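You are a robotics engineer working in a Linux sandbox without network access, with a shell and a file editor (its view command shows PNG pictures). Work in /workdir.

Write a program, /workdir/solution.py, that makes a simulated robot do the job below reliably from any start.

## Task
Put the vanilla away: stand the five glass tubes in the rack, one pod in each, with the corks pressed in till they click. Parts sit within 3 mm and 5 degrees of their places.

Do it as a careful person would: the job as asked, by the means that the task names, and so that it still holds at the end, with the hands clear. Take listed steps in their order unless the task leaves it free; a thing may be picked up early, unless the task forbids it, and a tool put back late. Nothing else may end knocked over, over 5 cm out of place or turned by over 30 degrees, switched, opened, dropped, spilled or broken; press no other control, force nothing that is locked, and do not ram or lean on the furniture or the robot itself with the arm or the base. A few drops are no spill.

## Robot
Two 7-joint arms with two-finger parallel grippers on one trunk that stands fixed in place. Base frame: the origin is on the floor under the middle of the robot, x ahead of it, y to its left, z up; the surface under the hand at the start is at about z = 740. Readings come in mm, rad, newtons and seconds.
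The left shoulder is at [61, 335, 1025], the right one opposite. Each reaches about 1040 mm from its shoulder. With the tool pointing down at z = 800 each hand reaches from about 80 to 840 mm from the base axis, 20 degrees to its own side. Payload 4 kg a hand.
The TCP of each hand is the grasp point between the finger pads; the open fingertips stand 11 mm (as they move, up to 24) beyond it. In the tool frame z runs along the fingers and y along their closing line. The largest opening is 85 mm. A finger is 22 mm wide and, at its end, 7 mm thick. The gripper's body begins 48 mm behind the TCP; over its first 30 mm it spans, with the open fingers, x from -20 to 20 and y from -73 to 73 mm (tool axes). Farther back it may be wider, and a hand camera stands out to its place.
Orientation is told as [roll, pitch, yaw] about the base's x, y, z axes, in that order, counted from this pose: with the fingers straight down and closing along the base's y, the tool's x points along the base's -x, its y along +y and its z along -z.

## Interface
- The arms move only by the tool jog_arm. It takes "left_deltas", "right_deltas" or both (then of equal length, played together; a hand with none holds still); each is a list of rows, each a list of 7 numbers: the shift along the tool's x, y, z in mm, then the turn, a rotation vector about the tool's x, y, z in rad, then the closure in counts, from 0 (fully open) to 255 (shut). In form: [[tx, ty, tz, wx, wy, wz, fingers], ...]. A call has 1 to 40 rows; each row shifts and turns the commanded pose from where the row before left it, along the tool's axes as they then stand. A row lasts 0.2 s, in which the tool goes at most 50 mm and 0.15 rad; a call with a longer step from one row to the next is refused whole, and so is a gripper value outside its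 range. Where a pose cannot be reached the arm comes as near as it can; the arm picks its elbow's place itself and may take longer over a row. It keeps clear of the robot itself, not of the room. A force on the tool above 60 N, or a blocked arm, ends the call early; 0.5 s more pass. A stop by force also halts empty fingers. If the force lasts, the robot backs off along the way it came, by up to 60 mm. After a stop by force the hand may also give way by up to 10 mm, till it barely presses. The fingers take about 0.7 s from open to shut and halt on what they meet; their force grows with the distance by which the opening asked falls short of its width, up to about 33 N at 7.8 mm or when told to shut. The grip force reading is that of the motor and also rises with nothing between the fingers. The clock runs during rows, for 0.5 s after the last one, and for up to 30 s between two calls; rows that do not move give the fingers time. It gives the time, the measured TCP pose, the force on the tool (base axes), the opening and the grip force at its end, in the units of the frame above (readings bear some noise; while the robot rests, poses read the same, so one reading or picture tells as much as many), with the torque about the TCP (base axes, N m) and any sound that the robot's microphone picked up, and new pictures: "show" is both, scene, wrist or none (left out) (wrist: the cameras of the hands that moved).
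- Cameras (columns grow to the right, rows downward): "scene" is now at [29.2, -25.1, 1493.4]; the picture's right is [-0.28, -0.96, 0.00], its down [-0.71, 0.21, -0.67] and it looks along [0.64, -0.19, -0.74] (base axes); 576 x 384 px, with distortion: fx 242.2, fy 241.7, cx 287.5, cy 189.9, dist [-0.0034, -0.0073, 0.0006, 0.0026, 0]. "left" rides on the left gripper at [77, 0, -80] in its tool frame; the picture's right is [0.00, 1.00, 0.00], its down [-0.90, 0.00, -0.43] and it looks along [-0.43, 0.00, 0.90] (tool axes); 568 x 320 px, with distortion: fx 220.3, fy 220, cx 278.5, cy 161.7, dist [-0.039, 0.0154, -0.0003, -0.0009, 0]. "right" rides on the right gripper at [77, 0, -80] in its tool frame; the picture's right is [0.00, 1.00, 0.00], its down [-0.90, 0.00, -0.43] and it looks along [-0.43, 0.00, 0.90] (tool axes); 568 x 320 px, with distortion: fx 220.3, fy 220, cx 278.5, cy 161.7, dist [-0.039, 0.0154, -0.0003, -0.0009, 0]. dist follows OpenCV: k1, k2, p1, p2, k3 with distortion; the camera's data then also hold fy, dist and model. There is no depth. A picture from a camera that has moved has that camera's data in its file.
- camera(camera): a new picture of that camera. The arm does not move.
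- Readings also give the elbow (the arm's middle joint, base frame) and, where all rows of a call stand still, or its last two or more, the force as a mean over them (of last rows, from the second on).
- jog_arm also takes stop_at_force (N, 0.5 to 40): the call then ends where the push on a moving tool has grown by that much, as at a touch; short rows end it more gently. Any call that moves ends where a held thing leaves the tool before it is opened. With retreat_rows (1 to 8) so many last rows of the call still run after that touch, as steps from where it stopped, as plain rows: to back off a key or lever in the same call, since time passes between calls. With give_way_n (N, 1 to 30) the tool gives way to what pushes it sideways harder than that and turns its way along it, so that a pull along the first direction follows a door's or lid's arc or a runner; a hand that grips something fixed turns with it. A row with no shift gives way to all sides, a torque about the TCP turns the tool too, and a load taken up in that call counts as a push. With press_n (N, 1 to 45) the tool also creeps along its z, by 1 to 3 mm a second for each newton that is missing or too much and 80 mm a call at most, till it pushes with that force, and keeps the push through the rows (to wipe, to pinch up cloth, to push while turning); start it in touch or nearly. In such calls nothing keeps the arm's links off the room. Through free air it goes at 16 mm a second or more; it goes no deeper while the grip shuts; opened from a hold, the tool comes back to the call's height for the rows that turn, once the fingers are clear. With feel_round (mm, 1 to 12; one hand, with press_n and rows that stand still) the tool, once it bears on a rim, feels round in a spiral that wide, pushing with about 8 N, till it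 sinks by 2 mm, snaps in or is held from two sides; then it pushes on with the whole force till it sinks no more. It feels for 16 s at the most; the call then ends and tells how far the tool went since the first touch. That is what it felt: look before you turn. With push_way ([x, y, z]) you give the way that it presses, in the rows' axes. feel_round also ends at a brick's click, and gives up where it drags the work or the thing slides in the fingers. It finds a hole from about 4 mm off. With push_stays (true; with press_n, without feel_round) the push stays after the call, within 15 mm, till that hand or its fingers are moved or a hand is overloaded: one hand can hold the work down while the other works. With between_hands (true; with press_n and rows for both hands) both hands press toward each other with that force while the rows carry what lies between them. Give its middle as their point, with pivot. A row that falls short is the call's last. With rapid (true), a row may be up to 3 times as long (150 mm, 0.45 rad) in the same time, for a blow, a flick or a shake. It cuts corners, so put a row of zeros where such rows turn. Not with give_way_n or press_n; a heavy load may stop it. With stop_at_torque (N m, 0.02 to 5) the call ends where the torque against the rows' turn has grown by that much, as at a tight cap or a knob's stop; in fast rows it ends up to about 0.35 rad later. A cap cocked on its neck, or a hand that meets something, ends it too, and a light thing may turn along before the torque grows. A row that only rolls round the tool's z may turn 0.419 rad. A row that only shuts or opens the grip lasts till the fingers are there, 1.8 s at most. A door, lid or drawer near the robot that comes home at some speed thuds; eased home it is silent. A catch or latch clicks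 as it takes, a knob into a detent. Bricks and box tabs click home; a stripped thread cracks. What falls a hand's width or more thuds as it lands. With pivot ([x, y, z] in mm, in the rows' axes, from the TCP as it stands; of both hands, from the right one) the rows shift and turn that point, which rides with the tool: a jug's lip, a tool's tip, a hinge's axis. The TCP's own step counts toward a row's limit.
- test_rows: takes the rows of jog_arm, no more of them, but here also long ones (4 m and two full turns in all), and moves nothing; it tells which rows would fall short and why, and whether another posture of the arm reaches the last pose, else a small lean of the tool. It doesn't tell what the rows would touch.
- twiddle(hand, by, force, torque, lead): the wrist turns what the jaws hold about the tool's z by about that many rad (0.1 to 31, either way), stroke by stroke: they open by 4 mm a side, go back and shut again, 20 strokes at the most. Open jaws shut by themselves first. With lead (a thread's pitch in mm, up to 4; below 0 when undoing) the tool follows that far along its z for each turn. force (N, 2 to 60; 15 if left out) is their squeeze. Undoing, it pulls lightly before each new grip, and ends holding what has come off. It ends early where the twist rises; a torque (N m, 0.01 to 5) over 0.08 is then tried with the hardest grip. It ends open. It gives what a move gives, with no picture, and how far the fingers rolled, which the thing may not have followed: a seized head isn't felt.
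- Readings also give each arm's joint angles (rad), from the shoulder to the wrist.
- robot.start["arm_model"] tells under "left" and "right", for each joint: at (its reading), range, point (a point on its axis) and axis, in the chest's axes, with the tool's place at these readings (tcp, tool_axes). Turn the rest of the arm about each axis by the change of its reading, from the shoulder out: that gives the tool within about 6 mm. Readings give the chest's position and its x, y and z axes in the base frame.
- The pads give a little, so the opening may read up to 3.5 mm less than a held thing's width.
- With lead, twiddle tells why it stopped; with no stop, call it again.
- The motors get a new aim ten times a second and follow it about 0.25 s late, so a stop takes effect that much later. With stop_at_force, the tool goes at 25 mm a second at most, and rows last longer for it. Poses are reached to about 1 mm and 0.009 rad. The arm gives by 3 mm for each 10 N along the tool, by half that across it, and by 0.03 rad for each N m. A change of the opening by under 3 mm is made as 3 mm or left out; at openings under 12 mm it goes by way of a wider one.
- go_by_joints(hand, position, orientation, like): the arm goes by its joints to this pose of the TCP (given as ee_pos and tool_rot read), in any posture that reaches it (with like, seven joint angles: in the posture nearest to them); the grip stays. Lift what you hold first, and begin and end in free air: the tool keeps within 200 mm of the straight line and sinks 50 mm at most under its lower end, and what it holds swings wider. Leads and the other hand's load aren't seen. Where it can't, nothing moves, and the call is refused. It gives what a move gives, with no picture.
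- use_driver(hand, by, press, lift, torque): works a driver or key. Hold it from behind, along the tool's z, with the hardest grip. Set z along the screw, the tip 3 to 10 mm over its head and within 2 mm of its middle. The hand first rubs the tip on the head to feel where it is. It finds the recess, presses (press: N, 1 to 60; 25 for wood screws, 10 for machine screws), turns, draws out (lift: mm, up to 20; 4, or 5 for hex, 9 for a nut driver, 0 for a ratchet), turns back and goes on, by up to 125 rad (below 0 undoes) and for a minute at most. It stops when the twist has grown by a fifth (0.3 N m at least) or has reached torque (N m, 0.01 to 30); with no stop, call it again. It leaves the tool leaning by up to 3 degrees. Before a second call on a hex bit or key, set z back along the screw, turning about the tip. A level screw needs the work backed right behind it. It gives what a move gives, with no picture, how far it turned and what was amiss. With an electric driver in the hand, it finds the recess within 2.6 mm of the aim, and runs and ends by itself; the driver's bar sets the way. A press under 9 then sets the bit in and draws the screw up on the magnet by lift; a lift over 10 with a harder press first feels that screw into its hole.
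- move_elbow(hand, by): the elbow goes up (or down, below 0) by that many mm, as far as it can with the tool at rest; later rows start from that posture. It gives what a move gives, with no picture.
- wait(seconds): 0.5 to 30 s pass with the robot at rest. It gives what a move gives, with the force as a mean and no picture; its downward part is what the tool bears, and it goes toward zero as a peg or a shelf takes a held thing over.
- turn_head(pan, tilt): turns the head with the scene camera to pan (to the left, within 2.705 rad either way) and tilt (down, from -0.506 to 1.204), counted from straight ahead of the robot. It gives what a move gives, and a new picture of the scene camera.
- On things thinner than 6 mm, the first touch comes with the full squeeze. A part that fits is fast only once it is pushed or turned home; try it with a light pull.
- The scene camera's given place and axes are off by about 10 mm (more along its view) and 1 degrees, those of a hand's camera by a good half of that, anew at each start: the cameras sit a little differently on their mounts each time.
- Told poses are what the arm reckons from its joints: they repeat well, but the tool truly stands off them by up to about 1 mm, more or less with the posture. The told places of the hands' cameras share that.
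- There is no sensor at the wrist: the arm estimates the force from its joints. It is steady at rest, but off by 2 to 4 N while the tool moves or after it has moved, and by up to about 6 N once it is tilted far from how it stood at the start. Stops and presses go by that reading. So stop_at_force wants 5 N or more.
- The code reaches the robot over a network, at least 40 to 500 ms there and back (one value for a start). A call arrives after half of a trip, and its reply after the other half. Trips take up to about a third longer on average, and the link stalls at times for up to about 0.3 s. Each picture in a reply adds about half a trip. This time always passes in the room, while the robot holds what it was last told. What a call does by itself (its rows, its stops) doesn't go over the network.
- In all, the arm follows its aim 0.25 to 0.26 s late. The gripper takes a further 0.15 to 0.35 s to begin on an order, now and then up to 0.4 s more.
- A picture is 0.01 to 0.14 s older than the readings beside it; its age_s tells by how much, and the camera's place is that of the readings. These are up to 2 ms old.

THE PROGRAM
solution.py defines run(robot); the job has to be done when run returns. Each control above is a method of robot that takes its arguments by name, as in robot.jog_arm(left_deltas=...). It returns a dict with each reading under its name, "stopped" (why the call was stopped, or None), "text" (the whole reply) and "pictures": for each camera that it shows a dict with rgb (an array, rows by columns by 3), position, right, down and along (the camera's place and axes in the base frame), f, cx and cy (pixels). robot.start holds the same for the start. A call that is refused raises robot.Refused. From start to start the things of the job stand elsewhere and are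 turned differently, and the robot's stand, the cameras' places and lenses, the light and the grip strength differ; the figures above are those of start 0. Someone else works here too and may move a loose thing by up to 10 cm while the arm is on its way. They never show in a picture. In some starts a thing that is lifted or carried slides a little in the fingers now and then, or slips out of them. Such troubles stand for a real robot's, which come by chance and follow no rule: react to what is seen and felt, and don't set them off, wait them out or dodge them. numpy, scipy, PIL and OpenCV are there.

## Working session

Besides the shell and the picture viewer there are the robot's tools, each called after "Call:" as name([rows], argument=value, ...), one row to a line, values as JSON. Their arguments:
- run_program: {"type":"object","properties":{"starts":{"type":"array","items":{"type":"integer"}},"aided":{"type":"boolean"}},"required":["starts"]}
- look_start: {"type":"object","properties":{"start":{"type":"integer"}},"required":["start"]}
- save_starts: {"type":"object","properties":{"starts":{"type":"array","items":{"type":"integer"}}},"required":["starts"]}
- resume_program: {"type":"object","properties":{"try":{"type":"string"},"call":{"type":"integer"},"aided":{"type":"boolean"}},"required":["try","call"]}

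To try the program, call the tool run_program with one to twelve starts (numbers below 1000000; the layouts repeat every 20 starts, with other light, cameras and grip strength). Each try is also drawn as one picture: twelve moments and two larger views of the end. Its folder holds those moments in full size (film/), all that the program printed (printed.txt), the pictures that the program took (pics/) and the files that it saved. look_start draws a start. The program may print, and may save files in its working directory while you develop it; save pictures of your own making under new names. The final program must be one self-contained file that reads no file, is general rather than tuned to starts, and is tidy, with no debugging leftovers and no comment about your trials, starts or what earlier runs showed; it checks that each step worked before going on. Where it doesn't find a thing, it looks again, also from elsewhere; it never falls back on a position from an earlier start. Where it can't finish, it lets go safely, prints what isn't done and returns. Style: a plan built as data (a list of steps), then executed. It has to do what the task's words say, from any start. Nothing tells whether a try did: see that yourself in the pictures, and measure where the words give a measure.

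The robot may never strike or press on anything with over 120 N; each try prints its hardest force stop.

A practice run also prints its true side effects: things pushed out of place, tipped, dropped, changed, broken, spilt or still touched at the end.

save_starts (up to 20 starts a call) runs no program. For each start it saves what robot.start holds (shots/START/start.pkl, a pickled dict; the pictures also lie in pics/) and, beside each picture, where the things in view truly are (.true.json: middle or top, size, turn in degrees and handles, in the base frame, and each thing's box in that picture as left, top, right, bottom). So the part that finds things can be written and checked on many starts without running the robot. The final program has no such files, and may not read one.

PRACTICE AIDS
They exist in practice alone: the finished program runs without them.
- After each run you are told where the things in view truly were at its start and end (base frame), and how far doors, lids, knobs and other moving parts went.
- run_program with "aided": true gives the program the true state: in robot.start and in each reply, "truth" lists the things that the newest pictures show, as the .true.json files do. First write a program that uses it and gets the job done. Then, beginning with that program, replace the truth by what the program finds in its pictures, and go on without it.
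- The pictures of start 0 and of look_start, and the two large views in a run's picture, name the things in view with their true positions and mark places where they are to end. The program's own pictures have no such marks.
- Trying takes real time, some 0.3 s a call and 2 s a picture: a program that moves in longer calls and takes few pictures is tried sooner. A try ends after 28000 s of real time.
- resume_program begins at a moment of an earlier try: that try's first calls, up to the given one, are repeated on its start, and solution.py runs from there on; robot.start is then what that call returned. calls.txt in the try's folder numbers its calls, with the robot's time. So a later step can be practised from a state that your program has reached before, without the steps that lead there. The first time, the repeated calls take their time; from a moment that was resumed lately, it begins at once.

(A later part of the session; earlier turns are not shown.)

```bash
cd /workdir && ls -la . src tools runs && cat src/a_geometry.py src/b_things.py
```

```text
.:
total 72
drwxr-xr-x 10 agent agent  4096 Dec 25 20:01 .
drwxr-xr-x 22 root  root   4096 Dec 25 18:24 ..
drwxr-xr-x  2 agent agent  4096 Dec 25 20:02 out
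drwxr-xr-x  2 agent agent  4096 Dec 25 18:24 pics
drwxr-xr-x 21 agent agent  4096 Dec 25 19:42 runs
drwxr-xr-x 22 agent agent  4096 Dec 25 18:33 shots
-rw-r--r--  1 agent agent 24955 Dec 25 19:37 solution.py
drwxr-xr-x  2 agent agent  4096 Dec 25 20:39 src
drwxr-xr-x  2 agent agent  4096 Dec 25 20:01 src_v1
drwxr-xr-x  3 agent agent  4096 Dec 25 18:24 start0
drwxr-xr-x  2 agent agent  4096 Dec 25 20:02 tools

runs:
total 84
drwxr-xr-x 21 agent agent 4096 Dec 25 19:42 .
drwxr-xr-x 10 agent agent 4096 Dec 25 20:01 ..
drwxr-xr-x  3 agent agent 4096 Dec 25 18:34 002_start0
drwxr-xr-x  4 agent agent 4096 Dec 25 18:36 003_start0
drwxr-xr-x  4 agent agent 4096 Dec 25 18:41 004_start0
drwxr-xr-x  4 agent agent 4096 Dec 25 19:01 005_start0
drwxr-xr-x  4 agent agent 4096 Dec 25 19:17 006_start0
drwxr-xr-x  4 agent agent 4096 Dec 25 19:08 006_start1
drwxr-xr-x  4 agent agent 4096 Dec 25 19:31 007_start0
drwxr-xr-x  4 agent agent 4096 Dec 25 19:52 008_start10
drwxr-xr-x  4 agent agent 4096 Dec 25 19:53 008_start11
drwxr-xr-x  4 agent agent 4096 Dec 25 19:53 008_start12
drwxr-xr-x  4 agent agent 4096 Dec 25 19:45 008_start13
drwxr-xr-x  4 agent agent 4096 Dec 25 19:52 008_start2
drwxr-xr-x  4 agent agent 4096 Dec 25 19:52 008_start3
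drwxr-xr-x  4 agent agent 4096 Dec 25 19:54 008_start4
drwxr-xr-x  4 agent agent 4096 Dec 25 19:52 008_start5
drwxr-xr-x  4 agent agent 4096 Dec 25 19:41 008_start6
drwxr-xr-x  4 agent agent 4096 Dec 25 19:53 008_start7
drwxr-xr-x  4 agent agent 4096 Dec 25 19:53 008_start8
drwxr-xr-x  4 agent agent 4096 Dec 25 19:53 008_start9

src:
total 72
drwxr-xr-x  2 agent agent  4096 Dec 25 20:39 .
drwxr-xr-x 10 agent agent  4096 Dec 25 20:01 ..
-rw-r--r--  1 agent agent  1574 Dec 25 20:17 a_geometry.py
-rw-r--r--  1 agent agent  7538 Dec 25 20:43 b_things.py
-rw-r--r--  1 agent agent  9823 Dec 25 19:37 c_arm.py
-rw-r--r--  1 agent agent  7254 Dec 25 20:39 d_view.py
-rw-r--r--  1 agent agent  8335 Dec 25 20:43 e_find.py
-rw-r--r--  1 agent agent  5356 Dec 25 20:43 f_scene.py
-rw-r--r--  1 agent agent 10600 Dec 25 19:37 x_aided.py

tools:
total 80
drwxr-xr-x  2 agent agent 4096 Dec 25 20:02 .
drwxr-xr-x 10 agent agent 4096 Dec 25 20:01 ..
-rw-r--r--  1 agent agent 8990 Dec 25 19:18 aided1.py
-rw-r--r--  1 agent agent 1684 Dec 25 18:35 base.py
-rw-r--r--  1 agent agent 4886 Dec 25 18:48 core.py
-rw-r--r--  1 agent agent 3081 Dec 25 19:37 fake.py
-rw-r--r--  1 agent agent 2209 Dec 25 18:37 geo.py
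-rw-r--r--  1 agent agent 1301 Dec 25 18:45 k1.py
-rw-r--r--  1 agent agent  672 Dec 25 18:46 k2.py
-rw-r--r--  1 agent agent 1176 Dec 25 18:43 kin.py
-rw-r--r--  1 agent agent 3139 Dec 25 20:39 lib.py
-rw-r--r--  1 agent agent  771 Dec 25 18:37 m1.py
-rw-r--r--  1 agent agent  857 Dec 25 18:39 m2.py
-rw-r--r--  1 agent agent  249 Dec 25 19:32 m3.py
-rw-r--r--  1 agent agent  956 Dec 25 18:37 sheet.py
-rw-r--r--  1 agent agent  774 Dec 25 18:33 summ.py
-rw-r--r--  1 agent agent 1092 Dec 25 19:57 vv.py
import math
import warnings
from dataclasses import dataclass, replace
from functools import cached_property, lru_cache
from itertools import product

import cv2
import numpy as np
from scipy.spatial.transform import Rotation

UP = np.array([0.0, 0.0, 1.0])
SIDES = ("left", "right")


class Setback(Exception):
    """A step did not work out; it may be tried again."""


# ---------------------------------------------------------------- geometry

def unit(v):
    v = np.asarray(v, float)
    return v / np.maximum(np.linalg.norm(v, axis=-1, keepdims=True), 1e-9)


def dist(a, b):
    return float(np.linalg.norm(np.subtract(a, b)))


def heading(deg):
    return np.array([math.cos(math.radians(deg)), math.sin(math.radians(deg)), 0.0])


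def azimuth(v):
    return math.degrees(math.atan2(v[1], v[0]))


def angle(a, b):
    return math.degrees(math.acos(np.clip(unit(a) @ unit(b), -1, 1)))


def spin(vector):
    """The rotation matrix of a rotation vector."""
    return cv2.Rodrigues(np.asarray(vector, float))[0]


def spin_of(matrix):
    return Rotation.from_matrix(matrix).as_rotvec()


def turn(axis, deg):
    return spin(unit(axis) * math.radians(deg))


def at_height(p, z):
    return np.array([p[0], p[1], z], float)


def tool_axes(az, tilt=0.0, roll=0.0):
    """Fingers leaning `tilt` from straight down toward `az`; at no roll the camera is on that side."""
    t, h = math.radians(tilt), heading(az)
    z, x = h * math.sin(t) - UP * math.cos(t), h * math.cos(t) + UP * math.sin(t)
    return np.column_stack([x, np.cross(z, x), z]) @ turn(UP, roll)


# ---------------------------------------------------------------- the things (mm)

TABLE, BOARD = 740.0, 750.0
HOLE_PITCH, RACK_TOP, RACK_FLOOR, MOUTH = 48.0, 88.0, 18.0, 178.0
HALF_LENGTH = {"tube": 80.0, "pod": 67.0, "cork": 13.5}
RADIUS = {"tube": 11.7, "pod": 4.0, "cork": 13.3}
BOW = {"tube": 0.0, "pod": 3.4, "cork": 0.0}
FLATNESS = {"tube": 1.0, "pod": 0.6, "cork": 1.0}

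# A part's outline as (place along the axis, radius), and the rings round it that show as edges.
PROFILE = {"tube": ((-80, 8.5), (-76, 11.9), (0, 12.0), (80, 12.2)),
           "pod": ((-67, 1.2), (-60, 2.2), (-50, 3.5), (-30, 4.3), (30, 4.3), (50, 3.5), (60, 2.2), (67, 1.2)),
           "cork": ((-13.5, 8.3), (-10, 9.3), (-2.5, 9.6), (-2.4, 13.3), (11, 13.3), (13.5, 12.1))}
RINGS = {"tube": ((-80, 8.5), (34, 12.4), (48.6, 12.4), (80, 12.0)),
         "pod": ((-67, 1.2), (67, 1.2)),
         "cork": ((-13.5, 8.3), (-2.4, 13.3), (13.5, 12.1))}

# A fixture's boxes as (middle, half size); its x points away from the robot. The first ones show as edges.
BOXES = {"rack": (((0, 0, 83.5), (22, 135, 4.5)), ((0, 0, 9), (45, 135, 9)), ((0, 0, 21), (22, 135, 3)),
                  ((0, 129, 48.5), (22, 6, 30.5)), ((0, -129, 48.5), (22, 6, 30.5))),
         "table": (((0, 0, -50), (350, 600, 50)),),
         "tray": (((0, 0, 5), (104, 137, 5)),),
         "board": (((0, 0, 5), (129, 130, 5)), ((85, 0, 16), (4, 118, 6)), ((-3, 0, 16), (4, 118, 6))),
         "card": (((4, 0, 1), (4, 212, 1)), ((90, 0, 30), (90, 220, 30)), ((110, 0, 90), (70, 220, 30)),
                  ((130, 0, 190), (50, 220, 70)))}
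EDGED_BOXES = {"rack": 2, "table": 1, "tray": 1, "board": 3, "card": 1}


def solid_gap(excess):
    return np.linalg.norm(np.maximum(excess, 0), axis=-1) + np.minimum(excess.max(axis=-1), 0)


def line_edge(a, b, pitch):
    """Points along a straight edge, each with its tangent."""
    n = max(1, round(dist(a, b) / pitch))
    points = a + np.outer((np.arange(n) + 0.5) / n, np.subtract(b, a))
    return np.stack([points, np.tile(unit(np.subtract(b, a)), (n, 1))], 1)


def ring_edge(centre, radius, u, v, n):
    a = np.arange(n)[:, None] * 2 * math.pi / n
    return np.stack([centre + radius * (np.cos(a) * u + np.sin(a) * v), np.cos(a) * v - np.sin(a) * u], 1)


@lru_cache(maxsize=None)
def fixture_edges(kind):
    edges = []
    for middle, half in BOXES[kind][:EDGED_BOXES[kind]]:
        for axis, signs in product(range(3), product((1, -1), repeat=2)):
            ends = [middle + np.insert(signs, axis, end) * np.array(half, float) for end in (-1, 1)]
            edges.append(line_edge(*ends, 6.0))
    if kind == "rack":
        edges += [ring_edge([0, k * HOLE_PITCH, RACK_TOP], 14.5, *np.eye(3)[:2], 20) for k in range(-2, 3)]
    return np.vstack(edges)


@dataclass(eq=False)
class Fixture:
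    """The rack, tray, board or card; `centre` is the middle of its foot, `normal` the azimuth of its x."""
    kind: str
    centre: np.ndarray
    normal: float

    def axes(self):
        return turn(UP, self.normal)

    def hole(self, k, height=RACK_TOP):
        """A point on the axis of the rack's hole k, counted from the right."""
        return self.centre + self.axes() @ [0, (k - 2) * HOLE_PITCH, height]

    def shifted(self, x):
        return Fixture(self.kind, self.centre + x[:3], self.normal + x[5])

    def gap(self, points):
        local = (points - self.centre) @ self.axes()
        return np.min([solid_gap(np.abs(local - middle) - half) for middle, half in BOXES[self.kind]], 0)

    def edges(self, eye):
        return fixture_edges(self.kind) @ self.axes().T + [self.centre, np.zeros(3)]

    def face(self):
        """The height of the edges that mark it out from above."""
        middle, half = BOXES[self.kind][0]
        return self.centre[2] + middle[2] + half[2]


@dataclass(eq=False)
class Part:
    """A tube, pod or cork. `axis` points to the end that belongs on top, `side` is where a pod's ends bend to."""
    kind: str
    centre: np.ndarray
    axis: np.ndarray
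    side: np.ndarray

    @classmethod
    def resting(cls, kind, centre, az=0.0, tilt=0.0):
        return cls(kind, np.array(centre, float), turn(heading(az + 90), tilt) @ UP, heading(az + 90))

    def along(self, s):
        bow = BOW[self.kind] * (np.square(s) / HALF_LENGTH[self.kind] ** 2 - 0.1)
        return self.centre + np.multiply.outer(s, self.axis) + np.multiply.outer(bow, self.side)

    @property
    def az(self):
        return azimuth(self.side) - 90

    @property
    def lying(self):
        return abs(self.axis[2]) < 0.8

    @property
    def foot(self):
        return self.along(-HALF_LENGTH[self.kind])

    @property
    def top(self):
        return self.along(HALF_LENGTH[self.kind])

    def from_tool(self, p, R):
        return Part(self.kind, p + R @ self.centre, R @ self.axis, R @ self.side)

    def to_tool(self, p, R):
        return self.from_tool(-R.T @ p, R.T)

    def shifted(self, x):
        """Moved by x[:3] mm and turned about its middle by x[3:] degrees."""
        R = spin(np.radians(x[3:]))
        return Part(self.kind, self.centre + x[:3], R @ self.axis, R @ self.side)

    def pivoted(self, s, R):
        """Turned by R about the place s on its axis."""
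        pivot = self.along(s)
        return self.from_tool(pivot - R @ pivot, R)

    def section(self):
        """The half axes of its cross-section at radius 1."""
        return np.array([self.side, np.cross(self.axis, self.side) * FLATNESS[self.kind]])

    def gap(self, points):
        s = (points - self.centre) @ self.axis
        across = np.linalg.norm((points - self.along(s)) @ np.linalg.pinv(self.section()), axis=-1)
        return solid_gap(np.stack([across - np.interp(s, *zip(*PROFILE[self.kind])),
                                   np.abs(s) - HALF_LENGTH[self.kind]], -1))

    def cloud(self):
        half, ring = HALF_LENGTH[self.kind], ring_edge(0, RADIUS[self.kind], *self.section(), 4)[:, 0]
        return (self.along(np.linspace(-half, half, 9))[:, None] + ring).reshape(-1, 3)

    def edges(self, eye):
        """Its two flanks as seen from the eye, and its rings."""
        half, (places, radii) = HALF_LENGTH[self.kind], zip(*PROFILE[self.kind])
        section = self.section()
        u, v = section @ (eye - self.centre) / [1, FLATNESS[self.kind] ** 2]
        facing, spread = math.atan2(v, u), math.acos(RADIUS[self.kind] / max(math.hypot(u, v), 15.0))
        s = np.linspace(1.5 - half, half - 2.5, 9 if half < 20 else 28)[:, None] + [0, 0.01]
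        edges = []
        for a in (facing + spread, facing - spread):
            pair = self.along(s) + np.interp(s, places, radii)[..., None] * ([math.cos(a), math.sin(a)] @ section)
            edges.append(np.stack([pair[:, 0], unit(pair[:, 1] - pair[:, 0])], 1))
        for place, radius in RINGS[self.kind]:
            edges.append(ring_edge(self.along(place), radius, *section, max(8, 4 * math.ceil(radius / 2))))
        return np.vstack(edges)

    def face(self):
        """The height of the edges that mark it out from above."""
        return self.centre[2] + HALF_LENGTH[self.kind] * (self.axis[2] > 0.9)


@dataclass(eq=False)
class Limb:
    """A rod with round ends that stands for a piece of an arm."""
    start: np.ndarray
    end: np.ndarray
    radius: float

    def gap(self, points):
        span = self.end - self.start
        s = np.clip((points - self.start) @ span / (span @ span), 0, 1)
        return np.linalg.norm(points - self.start - s[..., None] * span, axis=-1) - self.radius
```

```bash
cd /workdir && cat src/c_arm.py src/d_view.py
```

```text
# ---------------------------------------------------------------- the arms

TOOL_AT_REST = np.diag([-1.0, 1.0, -1.0])
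MIRROR = {"left": np.eye(3), "right": np.diag([1.0, -1.0, 1.0])}
OUTWARD = {"left": 1, "right": -1}
SHOULDER = np.array([60.0, 330.0, 1025.0])
UPPER_ARM, FOREARM, HAND = 421.0, 314.0, 310.0
REACH = (275.0, 722.0)
JOINT_LIMITS = np.array([2.9, 2.1, 2.9, 2.45, 2.7, 1.92, 2.8])
FULL_OPENING, FINGERTIP, PINCH = 85.0, 23.5, 14.0


def arm_frames(side, q):
    """TCP, tool axes, elbow and wrist for these joint angles."""
    y = np.array([0.0, 1.0, 0.0])
    R = spin(-q[0] * UP) @ spin(q[1] * y) @ spin(q[2] * UP)
    elbow = SHOULDER + UPPER_ARM * R[:, 2]
    R = R @ spin(q[3] * y)
    wrist = elbow + FOREARM * R[:, 2]
    R = R @ spin(q[4] * UP) @ spin(q[5] * y) @ spin((q[6] + math.pi) * UP)
    M = MIRROR[side]
    return M @ (wrist + HAND * R[:, 2]), M @ R @ M, M @ elbow, M @ wrist


def posture(side, p, R):
    """Comfortable joint angles for a pose, with the elbow up and out; None if there are none."""
    def twist(a, b, about):
        return math.atan2(np.cross(a, b) @ about, a @ b)

    M = MIRROR[side]
    p, R = M @ p, M @ R @ M
    z = R[:, 2]
    wrist = p - z * HAND
    span, line = dist(wrist, SHOULDER), unit(wrist - SHOULDER)
    if not REACH[0] <= span <= REACH[1] + 1:
        return None
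    along = (UPPER_ARM ** 2 - FOREARM ** 2 + span ** 2) / (2 * span)
    up = unit(UP - line * line[2]) * math.sqrt(UPPER_ARM ** 2 - along ** 2)
    for swivel in (30, 45, 15, 60):
        elbow = SHOULDER + line * along + turn(line, -swivel) @ up
        upper, fore = unit(elbow - SHOULDER), unit(wrist - elbow)
        hinge2, hinge4 = unit(np.cross(UP, upper)), unit(np.cross(upper, fore))
        options = []
        for bend in (1, -1):
            hinge6 = bend * unit(np.cross(fore, z))
            q = np.array([-math.atan2(upper[1], upper[0]), math.acos(upper[2]), twist(hinge2, hinge4, upper),
                          math.acos(upper @ fore), twist(hinge4, hinge6, fore),
                          bend * math.radians(angle(fore, z)), twist(hinge6, -R[:, 1], z)])
            if np.all(np.abs(q) < JOINT_LIMITS):
                options.append(q)
        if options:
            return min(options, key=lambda q: 2 * q[4] ** 2 + q[6] ** 2)
    return None


def within_reach(side, p, R):
    """The place p, drawn level toward the shoulder as far as the arm's length asks."""
    offset = p - R[:, 2] * HAND - MIRROR[side] @ SHOULDER
    level = np.linalg.norm(offset[:2])
    limit = math.sqrt(max(REACH[1] ** 2 - offset[2] ** 2, 0))
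    return p - at_height(offset, 0) * max(0.0, 1 - limit / level)


def shift_joints(side, q, p):
    """Joint angles like q that put the TCP at p; only shoulder and elbow change."""
    q, free = q.copy(), [0, 1, 3]
    for _ in range(15):
        here = arm_frames(side, q)[0]
        if dist(here, p) < 1:
            break
        J = np.column_stack([arm_frames(side, q + 1e-3 * np.eye(7)[i])[0] - here for i in free]) * 1e3
        q[free] += np.clip(np.linalg.solve(J.T @ J + 100 * np.eye(3), J.T @ (p - here)), -0.2, 0.2)
    return q


def straight(start, end, step):
    """Poses along a straight move, without the first."""
    (p0, R0), (p1, R1) = start, end
    w = spin_of(R0.T @ R1)
    n = max(1, math.ceil(max(dist(p0, p1) / step, np.linalg.norm(w) / 0.13)))
    return [(p0 + (p1 - p0) * i / n, R0 @ spin(w * i / n)) for i in range(1, n + 1)]


@lru_cache(maxsize=None)
def hand_cloud(opening):
    """Points on the surface of a hand with its camera, in the tool frame."""
    def block(x, y, z, pitch=11.0):
        grids = [np.linspace(a, b, 1 + math.ceil(abs(b - a) / pitch)) for a, b in (x, y, z)]
        points = np.stack(np.meshgrid(*grids), -1).reshape(-1, 3)
        return points[((points == points.min(0)) | (points == points.max(0))).any(1)]

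    w = opening / 2
    link = np.linspace([0, w + 31, -25], [0, 62 + w / 6, -72], 6)
    finger = np.vstack([block((-11, 11), (w, w + 7), (12, FINGERTIP)), block((-11, 11), (w, w + 11), (-15, 12)),
                        block((-14, 14), (w, w + 31), (-35, -20), 14), link + [8, 0, 0], link - [8, 0, 0]])
    wrist = [heading(a) * (38 if z > -140 else 46) + UP * z for a in range(0, 360, 24) for z in range(-310, -90, 21)]
    return np.vstack([finger, finger * [1, -1, 1], block((-20, 20), (-42, 42), (-100, -48), 16), wrist,
                      block((62, 100), (-18, 18), (-122, -86), 14), block((45, 87), (-48, 48), (-178, -148), 16),
                      block((-57, -35), (-20, 20), (-127, -86), 14)])


def clearance(poses, cloud, obstacles):
    points = np.vstack([p + cloud @ R.T for p, R in poses])
    return min((float(thing.gap(points).min()) for thing in obstacles), default=math.inf)


class Arm:
    """One arm. It keeps track of the commanded pose, which the rows of jog_arm build on."""

    def __init__(self, robot, side):
        self.robot, self.side, self.reply = robot, side, robot.start
        self.aim, self.opening, self.held = self.pose(), FULL_OPENING, None

    def read(self, name):
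        return np.array(self.reply[f"{self.side}_{name}"], float)

    def pose(self):
        return self.read("ee_pos"), Rotation.from_euler("xyz", self.read("tool_rot")).as_matrix() @ TOOL_AT_REST

    def miss(self):
        (p, R), (p_aim, R_aim) = self.pose(), self.aim
        return dist(p, p_aim), float(np.linalg.norm(spin_of(R.T @ R_aim)))

    def cloud(self):
        if self.held is None:
            return hand_cloud(round(self.opening))
        return np.vstack([hand_cloud(round(2 * RADIUS[self.held.kind])), self.held.cloud()])

    def limbs(self):
        p, R = self.pose()
        wrist = p - R[:, 2] * HAND
        spread = R[:, 1] * max(28.0, float(self.read("width")) / 2)
        limbs = [Limb(self.read("elbow"), wrist, 52), Limb(wrist, p - R[:, 2] * 110, 48),
                 Limb(p + R @ [-35, 0, -105], p + R @ [78, 0, -105], 30),
                 Limb(p + R @ [65, -28, -163], p + R @ [65, 28, -163], 28),
                 Limb(p - R[:, 2] * 60 + spread, p - R[:, 2] * 60 - spread, 40),
                 Limb(p - R[:, 2] * 60, p + R[:, 2] * 5, 24)]
        return limbs + ([self.held.from_tool(p, R)] if self.held else [])

    def follow(self, poses, **options):
        """Go through the poses, a row each. Tells why the move stopped early, if it did."""
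        closure = round(255 * (1 - self.opening / FULL_OPENING))
        for first in range(0, len(poses), 40):
            rows, (p0, R0) = [], self.aim
            for p1, R1 in poses[first:first + 40]:
                rows.append([*(R0.T @ (p1 - p0)).tolist(), *spin_of(R0.T @ R1).tolist(), closure])
                p0, R0 = p1, R1
            self.reply = self.robot.jog_arm(**{f"{self.side}_deltas": rows}, **options)
            stopped = self.reply["stopped"]
            if stopped and "row's line" in stopped:
                way = unit(p0 - self.aim[0])
                self.aim = (self.aim[0] + way * (way @ (self.pose()[0] - self.aim[0])), R0)
            else:
                self.aim = self.pose() if stopped else (p0, R0)
            if stopped:
                return stopped
        return None

    def slide(self, p, R=None, step=40.0, **options):
        return self.follow(straight(self.aim, (p, self.aim[1] if R is None else R), step), **options)

    def grip(self, opening):
        self.opening = opening
        self.follow([self.aim])
        return float(self.read("width"))

    def by_joints(self, p, R, q):
        with warnings.catch_warnings():
            warnings.simplefilter("ignore")
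            angles = Rotation.from_matrix(R @ TOOL_AT_REST).as_euler("xyz")
        self.reply = self.robot.go_by_joints(hand=self.side, position=p.tolist(), orientation=angles.tolist(),
                                             like=q.tolist())
        self.aim = self.pose() if self.reply["stopped"] else (p, R)
        return self.reply["stopped"]

    def sweep(self, p, R, height):
        """A way to the pose that rises to `height`, crosses while the wrist's joints turn evenly, and sinks."""
        (p0, R0), side = self.aim, self.side
        start = (within_reach(side, at_height(p0, max(p0[2], height)), R0), R0)
        end = (within_reach(side, at_height(p, max(p[2], height)), R), R)
        q0, q1 = shift_joints(side, self.read("joint angles"), start[0]), posture(side, *end)
        if q1 is None:
            return None
        if np.linalg.norm(spin_of(R0.T @ R)) < 0.7 and np.abs(q1 - q0)[4:].max() < 1.5:
            cross = straight(start, end, 45.0)
        else:
            w0, w1 = (spin_of(arm_frames(side, q)[1].T @ axes) for q, axes in ((q0, R0), (q1, R)))
            cross = [start]
            for t in np.linspace(0, 1, 9)[1:]:
                place = start[0] + (end[0] - start[0]) * t
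                axes = arm_frames(side, shift_joints(side, q0 + (q1 - q0) * t, place))[1]
                cross.append((place, axes @ spin(w0 + (w1 - w0) * t)))
            cross = evenly(cross)
        rise = straight(self.aim, start, 45.0) if dist(p0, start[0]) > 1 else []
        sink = straight(end, (p, R), 40.0) if dist(p, end[0]) > 1 else []
        return rise, cross, sink


def evenly(corners):
    """Rows of even length through a list of poses, without the first."""
    legs = list(zip(corners, corners[1:]))
    cost = np.cumsum([0] + [max(dist(a[0], b[0]) / 45, np.linalg.norm(spin_of(a[1].T @ b[1])) / 0.13, 1e-6)
                            for a, b in legs])
    poses = []
    for s in np.linspace(0, cost[-1], math.ceil(cost[-1]) + 1)[1:]:
        i = min(int(np.searchsorted(cost, s)), len(legs)) - 1
        ((p0, R0), (p1, R1)), t = legs[i], (s - cost[i]) / (cost[i + 1] - cost[i])
        poses.append((p0 + (p1 - p0) * t, R0 @ spin(spin_of(R0.T @ R1) * t)))
    return poses


# ---------------------------------------------------------------- pictures and edges

OPPONENT = np.array([[1, 1, 1], [4, -4, 0], [0, 4, -4]], np.float32) / 3
CAMERA_PLACE = np.array([77.0, 0.0, -80.3])
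CAMERA_AXES = np.array([[0, 1, 0], [-0.9025, 0, -0.4307], [-0.4307, 0, 0.9025]]).T


def faint(brightness):
    """The slope in grey levels per pixel at which an edge counts half."""
    return 1.2 + 0.02 * brightness


def edginess(colour):
    """Each pixel's edge direction as a vector at twice the angle, of length 0 (flat) to 1 (clear edge)."""
    gx, gy = (cv2.Sobel(colour, cv2.CV_32F, *order, scale=1 / 8) for order in ((1, 0), (0, 1)))
    xx, xy, yy = (cv2.GaussianBlur(np.einsum("ijk,ijk->ij", a, b), (0, 0), 0.6)
                  for a, b in ((gx, gx), (gx, gy), (gy, gy)))
    slope = np.sqrt(xx + yy) + 1e-3
    crest = np.maximum(slope - cv2.GaussianBlur(slope, (0, 0), 2.0), 0)
    strength = crest / (crest + 0.25 * faint(colour[..., 0]) + 0.05 * slope)
    return np.dstack([xx - yy, 2 * xy]) * (strength / slope ** 2)[..., None]


def doubled(normals):
    return np.stack([normals[..., 0] ** 2 - normals[..., 1] ** 2, 2 * normals[..., 0] * normals[..., 1]], -1)


def lookup(image, pixels):
    """The image's values at any array of pixels."""
    flat = pixels.reshape(-1, 2).astype(np.float32)
    rows = np.resize(flat, (len(flat) // 256 + 1, 256, 2))
    values = cv2.remap(image, rows, None, cv2.INTER_LINEAR)
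    return values.reshape(-1, *image.shape[2:])[:len(flat)].reshape(*pixels.shape[:-1], *image.shape[2:])


class View:
    """A hand camera's picture, freed of distortion, with the tool's pose and opening at the time."""

    def __init__(self, picture, side, pose, opening, mount):
        self.K = np.array([[picture["f"], 0, picture["cx"]], [0, picture["fy"], picture["cy"]], [0, 0, 1]])
        self.size = picture["rgb"].shape[1::-1]
        maps = cv2.initUndistortRectifyMap(self.K, np.array(picture["dist"]), None, self.K, self.size, cv2.CV_32FC1)
        self.rgb = cv2.remap(picture["rgb"], *maps, cv2.INTER_CUBIC).astype(np.float32)
        self.colour = cv2.GaussianBlur(self.rgb @ OPPONENT.T, (0, 0), 0.7)
        self.sharp = edginess(self.colour)
        self.soft = cv2.GaussianBlur(self.sharp, (0, 0), 1.0)
        self.side, self.pose, self.opening = side, pose, opening
        self.remount(mount)

    def remount(self, mount):
        """Set the camera off its nominal place by a shift (mm) and a turn (degrees) in its own axes."""
        p, R = self.pose
        self.eye = p + R @ (CAMERA_PLACE + CAMERA_AXES @ mount[:3])
        self.axes = R @ CAMERA_AXES @ spin(np.radians(mount[3:]))
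        self.__dict__.pop("free", None)

    def project(self, points):
        local = (points - self.eye) @ (self.axes @ self.K.T)
        return local[..., :2] / np.maximum(local[..., 2:], 1.0)

    def trace(self, edges):
        """Pixels and unit normals of edge points."""
        pixels = self.project(edges[..., 0, :])
        way = unit(self.project(edges[..., 0, :] + 0.1 * edges[..., 1, :]) - pixels)
        return pixels, way[..., ::-1] * [1, -1]

    @cached_property
    def free(self):
        """1 where the picture shows the room, 0 at its border and on the hand's own fingers."""
        mask = np.zeros(self.size[::-1], np.float32)
        mask[4:-4, 4:-4] = 1
        (p, R), w = self.pose, self.opening / 2
        tip = FINGERTIP + 1 - 12 * (self.opening / FULL_OPENING) ** 3
        pad = list(product((-12, 12), (w, w + 8), (tip, tip - 40)))
        knuckle = list(product((-15, 15), (w + 3, w + 18), (tip - 22, tip - 60)))
        link = list(product((-15, 15), (w + 3, w + 33), (tip - 46,))) + list(product((-19, 19), (8, 75), (-70,)))
        for corners, sign in product((pad, knuckle, link), (1, -1)):
            pixels = self.project(p + np.multiply(corners, [1, sign, 1]) @ R.T)
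            cv2.fillConvexPoly(mask, cv2.convexHull(np.round(pixels).astype(np.int32)), 0)
        return mask

    @cached_property
    def tint(self):
        """The colours as logarithms against the table's, which is the brightest large patch of a warm colour."""
        logs = np.log(np.maximum(self.rgb, 0) + 6)
        warm = logs[(logs[..., 0] - logs[..., 2] > 0.25) & (self.free > 0)]
        return logs - (np.median(warm[warm.sum(1) >= np.median(warm.sum(1))], 0) if len(warm) else logs.mean((0, 1)))

    def sees(self, points, solids=()):
        """Which points lie in the picture with neither the fingers nor the solids in front of them."""
        seen = lookup(self.free, self.project(points)) > 0.5
        steps = np.r_[0.002, 0.005, np.linspace(0.1, 0.97, 40) ** 2]
        rays = points[seen, None] + (self.eye - points[seen])[:, None] * steps[:, None]
        for solid in solids:
            clear = solid.gap(rays).min(-1) > -0.2
            seen[seen], rays = clear, rays[clear]
        return seen

    def support(self, edges):
        """How well the picture bears out each edge point, from -1 to 1."""
        pixels, normals = self.trace(edges)
        return (lookup(self.sharp, pixels) * doubled(normals)).sum(-1)

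    def nearest_edges(self, pixels, normals, reach):
        """For each point, the offset along its normal to the likeliest edge, and a weight for it."""
        offsets = np.arange(-math.ceil(2 * reach) - 1, math.ceil(2 * reach) + 1.1, 0.5)
        line = pixels[:, None] + offsets[:, None] * normals[:, None]
        aside = normals[:, None, ::-1] * [1, -1]
        profile = sum(lookup(self.colour, line + s * aside) for s in (-1.5, 0, 1.5)) / 3
        slope = np.linalg.norm(np.gradient(profile, 0.5, axis=1), axis=-1)
        before, here, after = slope[:, :-2], slope[:, 1:-1], slope[:, 2:]
        peak = (here > before) & (here >= after)
        place = offsets[1:-1] + 0.25 * (after - before) / np.maximum(2 * here - before - after, 1e-6) * peak
        weight = peak * here ** 2 / (here ** 2 + (2 * faint(profile[:, 1:-1, 0])) ** 2)
        weight *= np.exp(-0.5 * (place / reach) ** 2)
        best = np.arange(len(pixels)), weight.argmax(1)
        return place[best], weight[best]


def align(views, edges_for, spread, reaches=(2, 2, 1.2, 1.2, 0.8, 0.8)):
    """The parameters for which the edges, one array for each view, lie best on the pictures' edges.

    They start at zero and are held near it according to `spread`.
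    """
    def traced(x):
        return [view.trace(edges) for view, edges in zip(views, edges_for(x))]

    x, stiffness = np.zeros(len(spread)), np.diag(1 / np.square(spread, dtype=float))
    for reach in reaches:
        nudged = [np.vstack([pixels for pixels, _ in traced(x + 0.01 * step)]) for step in np.eye(len(x))]
        now = traced(x)
        pixels, normals = (np.vstack(part) for part in zip(*now))
        offset, weight = np.hstack([view.nearest_edges(*trace, reach) for view, trace in zip(views, now)])
        J = np.column_stack([((moved - pixels) * normals).sum(1) / 0.01 for moved in nudged])
        base = weight
        for _ in range(4):
            step = np.linalg.solve(J.T * weight @ J + stiffness, J.T * weight @ offset - stiffness @ x)
            weight = base / (1 + ((J @ step - offset) / (0.6 * reach)) ** 2)
        x = x + step
    edges_for(x)
    return x
```

```bash
cd /workdir && cat src/e_find.py src/f_scene.py
```

```text
# ---------------------------------------------------------------- finding things

MAP_CORNER, MAP_CELLS, MAP_PITCH = np.array([280.0, -760.0]), (360, 760), 2.0
MARKS = {"tube": ((38, 41, 44, 47), (-7, -3, 0, 3, 7)), "pod": (tuple(range(-56, 57, 4)), (0,)),
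         "cork": ((-6, 0, 6), (-7, 0, 7))}


def steepness(eye, points):
    """How much a look from the eye counts for these points: most from straight above and from near."""
    offset = eye - points
    distance = np.linalg.norm(offset, axis=-1)
    return np.maximum(offset[..., 2] / distance - 0.5, 0) ** 2 * 1200 / distance


def map_cells(z):
    x, y = np.meshgrid(*(MAP_CORNER[i] + MAP_PITCH * np.arange(MAP_CELLS[i]) for i in range(2)))
    return np.dstack([x, y, np.full_like(x, z)]).astype(np.float32)


def top_map(views, z):
    """The views laid together at height z: their edges, and their colours as logarithms against the table's."""
    cells, total, weights = map_cells(z), 0.0, 0.002
    for view in views:
        pixels = view.project(cells).astype(np.float32)
        colour, tint, free = (cv2.remap(image, pixels, None, cv2.INTER_LINEAR)
                              for image in (view.colour, view.tint, view.free))
        weight = (cv2.erode(free, np.ones((3, 3))) * steepness(view.eye, cells))[..., None].astype(np.float32)
        total, weights = total + weight * np.dstack([edginess(colour), tint]), weights + weight
    return np.split(cv2.GaussianBlur(total / weights, (0, 0), 0.6), [2], axis=-1)


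def likeness(kind, tint):
    """From 0 to 1, how much each cell looks like a tube's label, a pod or a cork."""
    light, redness, blueness = tint.mean(-1), tint[..., 0] - tint[..., 1], tint[..., 2] - tint[..., 1]
    if kind == "pod":
        return np.clip(cv2.morphologyEx(light, cv2.MORPH_BLACKHAT, np.ones((9, 9))) / 0.5, 0, 1)
    if kind == "tube":
        return np.clip(cv2.morphologyEx(tint[..., 2], cv2.MORPH_TOPHAT, np.ones((17, 17))) / 0.9, 0, 1)
    wooden = np.clip(2 - np.hypot(redness - 0.03, blueness / 2) / 0.08, 0, 1) * np.clip(4 * light + 3, 0, 1)
    disc = cv2.getStructuringElement(cv2.MORPH_ELLIPSE, (17, 17))
    return wooden * np.clip(cv2.morphologyEx(tint[..., 0] + 2 * redness, cv2.MORPH_TOPHAT, disc) / 0.15, 0, 1)


def correlate(field, offsets, values):
    """For each cell, the mean product of the values and the field at these offsets from it."""
    cells = np.round(offsets[:, :2] / MAP_PITCH).astype(int)
    half = np.abs(cells).max(0)
    pattern = np.zeros((*(2 * half[::-1] + 1), field.shape[2]), np.float32)
    np.add.at(pattern, tuple((cells + half).T[::-1]), values / len(cells))
    return sum(cv2.filter2D(field[..., c], -1, pattern[..., c], borderType=cv2.BORDER_CONSTANT)
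               for c in range(field.shape[2]))


def proposals(views, shapes, count, apart, allowed=1.0):
    """The places where one of the shapes, each given at the origin, matches the views best, with their matches."""
    kind = shapes[0].kind
    maps = {z: top_map(views, z) for z in {round(shape.face()) for shape in shapes}}
    looks = {z: likeness(kind, tint)[..., None] for z, (_, tint) in maps.items() if kind in MARKS}
    best, which = np.zeros(MAP_CELLS[::-1]), np.zeros(MAP_CELLS[::-1], int)
    for i, shape in enumerate(shapes):
        z, edges = round(shape.face()), shape.edges(shape.centre + UP * 1e4)
        edges = edges[(np.abs(edges[:, 0, 2] - z) < 7) & (np.abs(edges[:, 1, 2]) < 0.8)]
        match = allowed * correlate(maps[z][0], edges[:, 0], -doubled(unit(edges[:, 1, :2])))
        if looks:
            places, aside = MARKS[kind]
            marks = shape.along(np.array(places))[:, None] + np.outer(aside, shape.side)
            match *= correlate(looks[z], marks.reshape(-1, 3), np.ones((1, 1)))
        which[match > best], best = i, np.maximum(best, match)
    found = []
    for _ in range(count):
        row, column = np.unravel_index(best.argmax(), best.shape)
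        place = MAP_CORNER + MAP_PITCH * np.array([column, row])
        found.append((float(best[row, column]), shapes[which[row, column]].shifted(np.r_[place, 0, 0, 0, 0])))
        cv2.circle(best, (int(column), int(row)), round(apart / MAP_PITCH), 0.0, -1)
    return found


def sightings(thing, views, solids=()):
    """The views that show enough of the thing, each with a mask of the edge points in sight."""
    masks = [view.sees(thing.edges(view.eye)[:, 0], [thing, *solids]) for view in views]
    return [(view, mask) for view, mask in zip(views, masks) if mask.sum() >= 14]


def supports(thing, sights):
    return np.hstack([[]] + [view.support(thing.edges(view.eye)[mask]) for view, mask in sights])


def nudge(thing, sights, offsets):
    """The thing, moved by the offset that brings its edges nearest to those in the pictures."""
    total = np.zeros(len(offsets))
    for view, mask in sights:
        pixels, normals = view.trace(edges := thing.edges(view.eye)[mask])
        field = lookup(view.soft, view.project(edges[:, 0] + offsets[:, None]))
        total += ((field * doubled(normals)).sum(-1) - 0.06).sum(-1)
    return total.max(), thing.shifted(np.r_[offsets[total.argmax()], 0, 0, 0])


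def grid(*axes):
    """Offsets for (direction, reach, step) along each of the axes."""
    offsets = np.zeros((1, 3))
    for way, reach, step in axes:
        offsets = (offsets[:, None] + np.outer(np.arange(-reach, reach + 0.01, step), way)).reshape(-1, 3)
    return offsets


def fit(thing, sights, spread, basis=np.eye(6)):
    """The thing, aligned with the pictures' edges by the shifts and turns in `basis`."""
    def edges_for(x):
        moved = thing.shifted(x @ basis)
        return [moved.edges(view.eye)[mask] for view, mask in sights]

    return thing.shifted(align([view for view, _ in sights], edges_for, spread) @ basis) if sights else thing


def best_fit(rivals, views, solids, offsets, spread, basis=np.eye(6), favour=lambda thing: 0.0):
    """The rival that the views bear out best once it is aligned with them, and its mean support."""
    nudged = [nudge(rival, sightings(rival, views, solids), offsets) for rival in rivals]
    results = []
    for _, thing in sorted(nudged, key=lambda entry: -entry[0] - favour(entry[1]))[:4]:
        thing = fit(thing, sightings(thing, views, solids), spread, basis)
        support = supports(thing, sightings(thing, views, solids))
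        results.append(((support - 0.1).sum() + favour(thing), thing, float(support.sum() / (len(support) + 3))))
    return max(results, key=lambda entry: entry[0])[1:]


def pad_edges(view):
    """The edges of the wide open finger pads, where they stood for this view."""
    lines = (((-11, 42.5, 5), (-11, 42.5, -24)), ((11, 43.85, 5), (11, 43.85, -25)), ((11, 48.95, 6), (11, 48.95, -25)),
             ((11, 44.5, 6.75), (11, 48, 6.75)), ((11, 44.5, -27.45), (11, 48, -27.45)),
             ((-8, 42.5, 10.05), (8, 42.5, 10.05)))
    p, R = view.pose
    edges = np.vstack([line_edge(*np.multiply(line, [1, sign, 1]), 1.2) for line in lines for sign in (1, -1)])
    return edges @ R.T + [p, np.zeros(3)]


def calibrate(views, rack):
    """One camera's mount and the rack's place for which the rack and the pads lie right in all the views.

    Also gives the mean support of the worse of the two.
    """
    masks = [view.sees(rack.edges(view.eye)[:, 0], [rack]) for view in views]
    pads = [pad_edges(view) for view in views]

    def moved(x):
        return rack.shifted([x[6], x[7], 0, 0, 0, x[8]])

    def edges_for(x, with_pads):
        for view in views:
            view.remount(x[:6])
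        return [np.vstack([moved(x).edges(view.eye)[mask], *[pad] * with_pads])
                for view, mask, pad in zip(views, masks, pads)]

    def refined(x, with_pads, reaches):
        return x + align(views, lambda dx: edges_for(x + dx, with_pads), [5, 5, 5, 1, 1, 1, 10, 10, 3], reaches)

    def support(x):
        edges = edges_for(x, False)
        return [np.hstack([view.support(e) for view, e in zip(views, group)]).mean() for group in (edges, pads)]

    rough = refined(np.zeros(9), False, (8, 8, 6, 5, 4, 3, 3, 2, 2, 1.2))
    starts = [rough + depth * np.eye(9)[2] for depth in (-4, 0, 4)]
    x = max((refined(start, True, (4, 3, 3, 2, 2, 1.2, 1.2, 0.8, 0.8)) for start in starts), key=lambda x: sum(support(x)))
    return x[:6], moved(x), min(support(x))


# ---------------------------------------------------------------- what is where

X, Y = np.eye(3)[:2]
FLAT_SPREAD = [3, 3, 0.01, 0.01, 0.01, 2]
# How a part rests, as (tilt from upright, height of its middle over the surface).
RESTS = {"tube": ((90, 16.5), (90, 12.0)), "pod": ((90, 14.5), (90, 2.5)),
         "cork": ((0, 13.5), (180, 13.5), (90, 13.3), (67, 13.1))}
PLACED_HEIGHT = {"tube": 98.0, "pod": 89.0, "cork": 180.5}
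# The least mean support for a thing to count as seen.
SEEN = {"rack": 0.2, "table": 0.1, "tray": 0.15, "board": 0.15, "card": 0.2, "tube": 0.25, "pod": 0.25, "cork": 0.17}


class Scene:
    """The fixtures, the parts that lie about, and the (kind, hole) of those that are in place."""

    def __init__(self):
        self.fixtures, self.loose, self.placed, self.doubts = {}, [], set(), []

    @property
    def rack(self):
        return self.fixtures["rack"]

    def goal(self, kind, hole):
        return Part.resting(kind, self.rack.hole(hole, PLACED_HEIGHT[kind]), self.rack.normal)

    def standing(self, but=None):
        """The tubes and corks in the rack, except those at one hole."""
        return [self.goal(kind, hole) for kind, hole in sorted(self.placed) if kind != "pod" and hole != but]

    def level(self, place):
        """The height of the surface under a place."""
        trays = [self.fixtures[kind] for kind in ("tray", "board") if kind in self.fixtures]
        return BOARD if any(tray.gap(at_height(place, TABLE + 5)) < 4 for tray in trays) else TABLE

    def guesses(self, views, kind):
        """The likeliest places of a fixture."""
        allowed, heights = 1.0, (-10, 0, 10) if kind == "rack" else (0,)
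        turns = {"rack": range(-50, 51, 2), "table": range(-8, 9), "card": range(-25, 26)}.get(kind, range(-30, 31, 2))
        if kind == "card":
            allowed = (map_cells(TABLE) - self.rack.centre)[..., 0] > 100
        shapes = [Fixture(kind, UP * (TABLE + z), normal) for normal in turns for z in heights]
        return [replace(guess, centre=at_height(guess.centre, TABLE))
                for _, guess in proposals(views, shapes, 3, 30, allowed)]

    def find_fixture(self, views, kind):
        rivals = self.guesses(views, kind) + [self.fixtures[kind]] if kind in self.fixtures else self.guesses(views, kind)
        found, support = best_fit(rivals, views, self.standing(), grid((X, 3, 1.5), (Y, 3, 1.5)), FLAT_SPREAD)
        if support < SEEN[kind]:
            raise Setback(f"the {kind} was not found")
        self.fixtures[kind] = found

    def find_parts(self, views, kind, count):
        """The `count` likeliest loose parts of a kind, the surest first."""
        allowed = self.fixtures["table"].gap(map_cells(TABLE - 50)) < (-8 if kind == "cork" else -30)
        for tall in ("rack", "card"):
            allowed &= self.fixtures[tall].gap(map_cells(TABLE + 10)) > 3
        if kind == "cork":
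            shapes = [Part.resting(kind, UP * (level + 13.5)) for level in (TABLE, BOARD)]
            shapes += [Part.resting(kind, UP * (TABLE + 16), az, 80) for az in range(0, 360, 20)]
        else:
            shapes = [Part.resting(kind, UP * (TABLE + z), az, 90) for az in range(0, 360, 4) for z in (25, 9)]
        found = []
        for match, rough in proposals(views, shapes, count + 4, 24 if kind == "cork" else 35, allowed):
            near = [view for view in views if view.sees(rough.centre[None], [self.rack])[0]]
            near = sorted(near, key=lambda view: -steepness(view.eye, rough.centre))[:3]
            part, support = self.identify(rough, near, 8, upright=True)
            doubts = sum(dist(place[:2], part.centre[:2]) < 15 for place in self.doubts)
            found.append((match * support / (1 + doubts), part))
        parts = []
        for _, part in sorted(found, key=lambda entry: -entry[0]):
            if all(dist(part.centre, other.centre) > 1.5 * RADIUS[kind] + 5 for other in parts):
                parts.append(part)
        return parts[:count]

    def take_stock(self, views, in_hand):
        for kind in ("rack", "table", "tray", "board", "card"):
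            self.find_fixture(views, kind)
        self.loose = []
        for kind in RESTS:
            count = 5 - sum(placed == kind for placed, _ in self.placed) - in_hand.count(kind)
            self.loose += self.find_parts(views, kind, count) if count else []

    def identify(self, rough, views, reach, upright=False):
        """How a part rests within `reach` of its rough place, and its mean support."""
        kind, way = rough.kind, heading(rough.az)
        level, solids = self.level(rough.centre), [self.rack, *self.standing()]
        if kind == "cork":
            ways = [(az, *rest) for rest in RESTS[kind][:1 if upright else 4]
                    for az in (range(0, 360, 20) if rest[0] % 180 else (0,))]
            offsets, spread = grid((X, reach, 1.5), (Y, reach, 1.5)), [3, 3, 1, 0.1, 0.1, 8]
        else:
            ways = [(rough.az + az + flip, *rest) for rest in RESTS[kind] for az in (-2.5, 0, 2.5) for flip in (0, 180)]
            offsets, spread = grid((way, 2 * reach, 2), (np.cross(UP, way), reach, 1.5)), [3, 3, 2, 0.5, 0.5, 3]
        rivals = [Part.resting(kind, at_height(rough.centre, level + height), az, tilt) for az, tilt, height in ways]
        return best_fit(rivals, views, solids, offsets, spread)
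```

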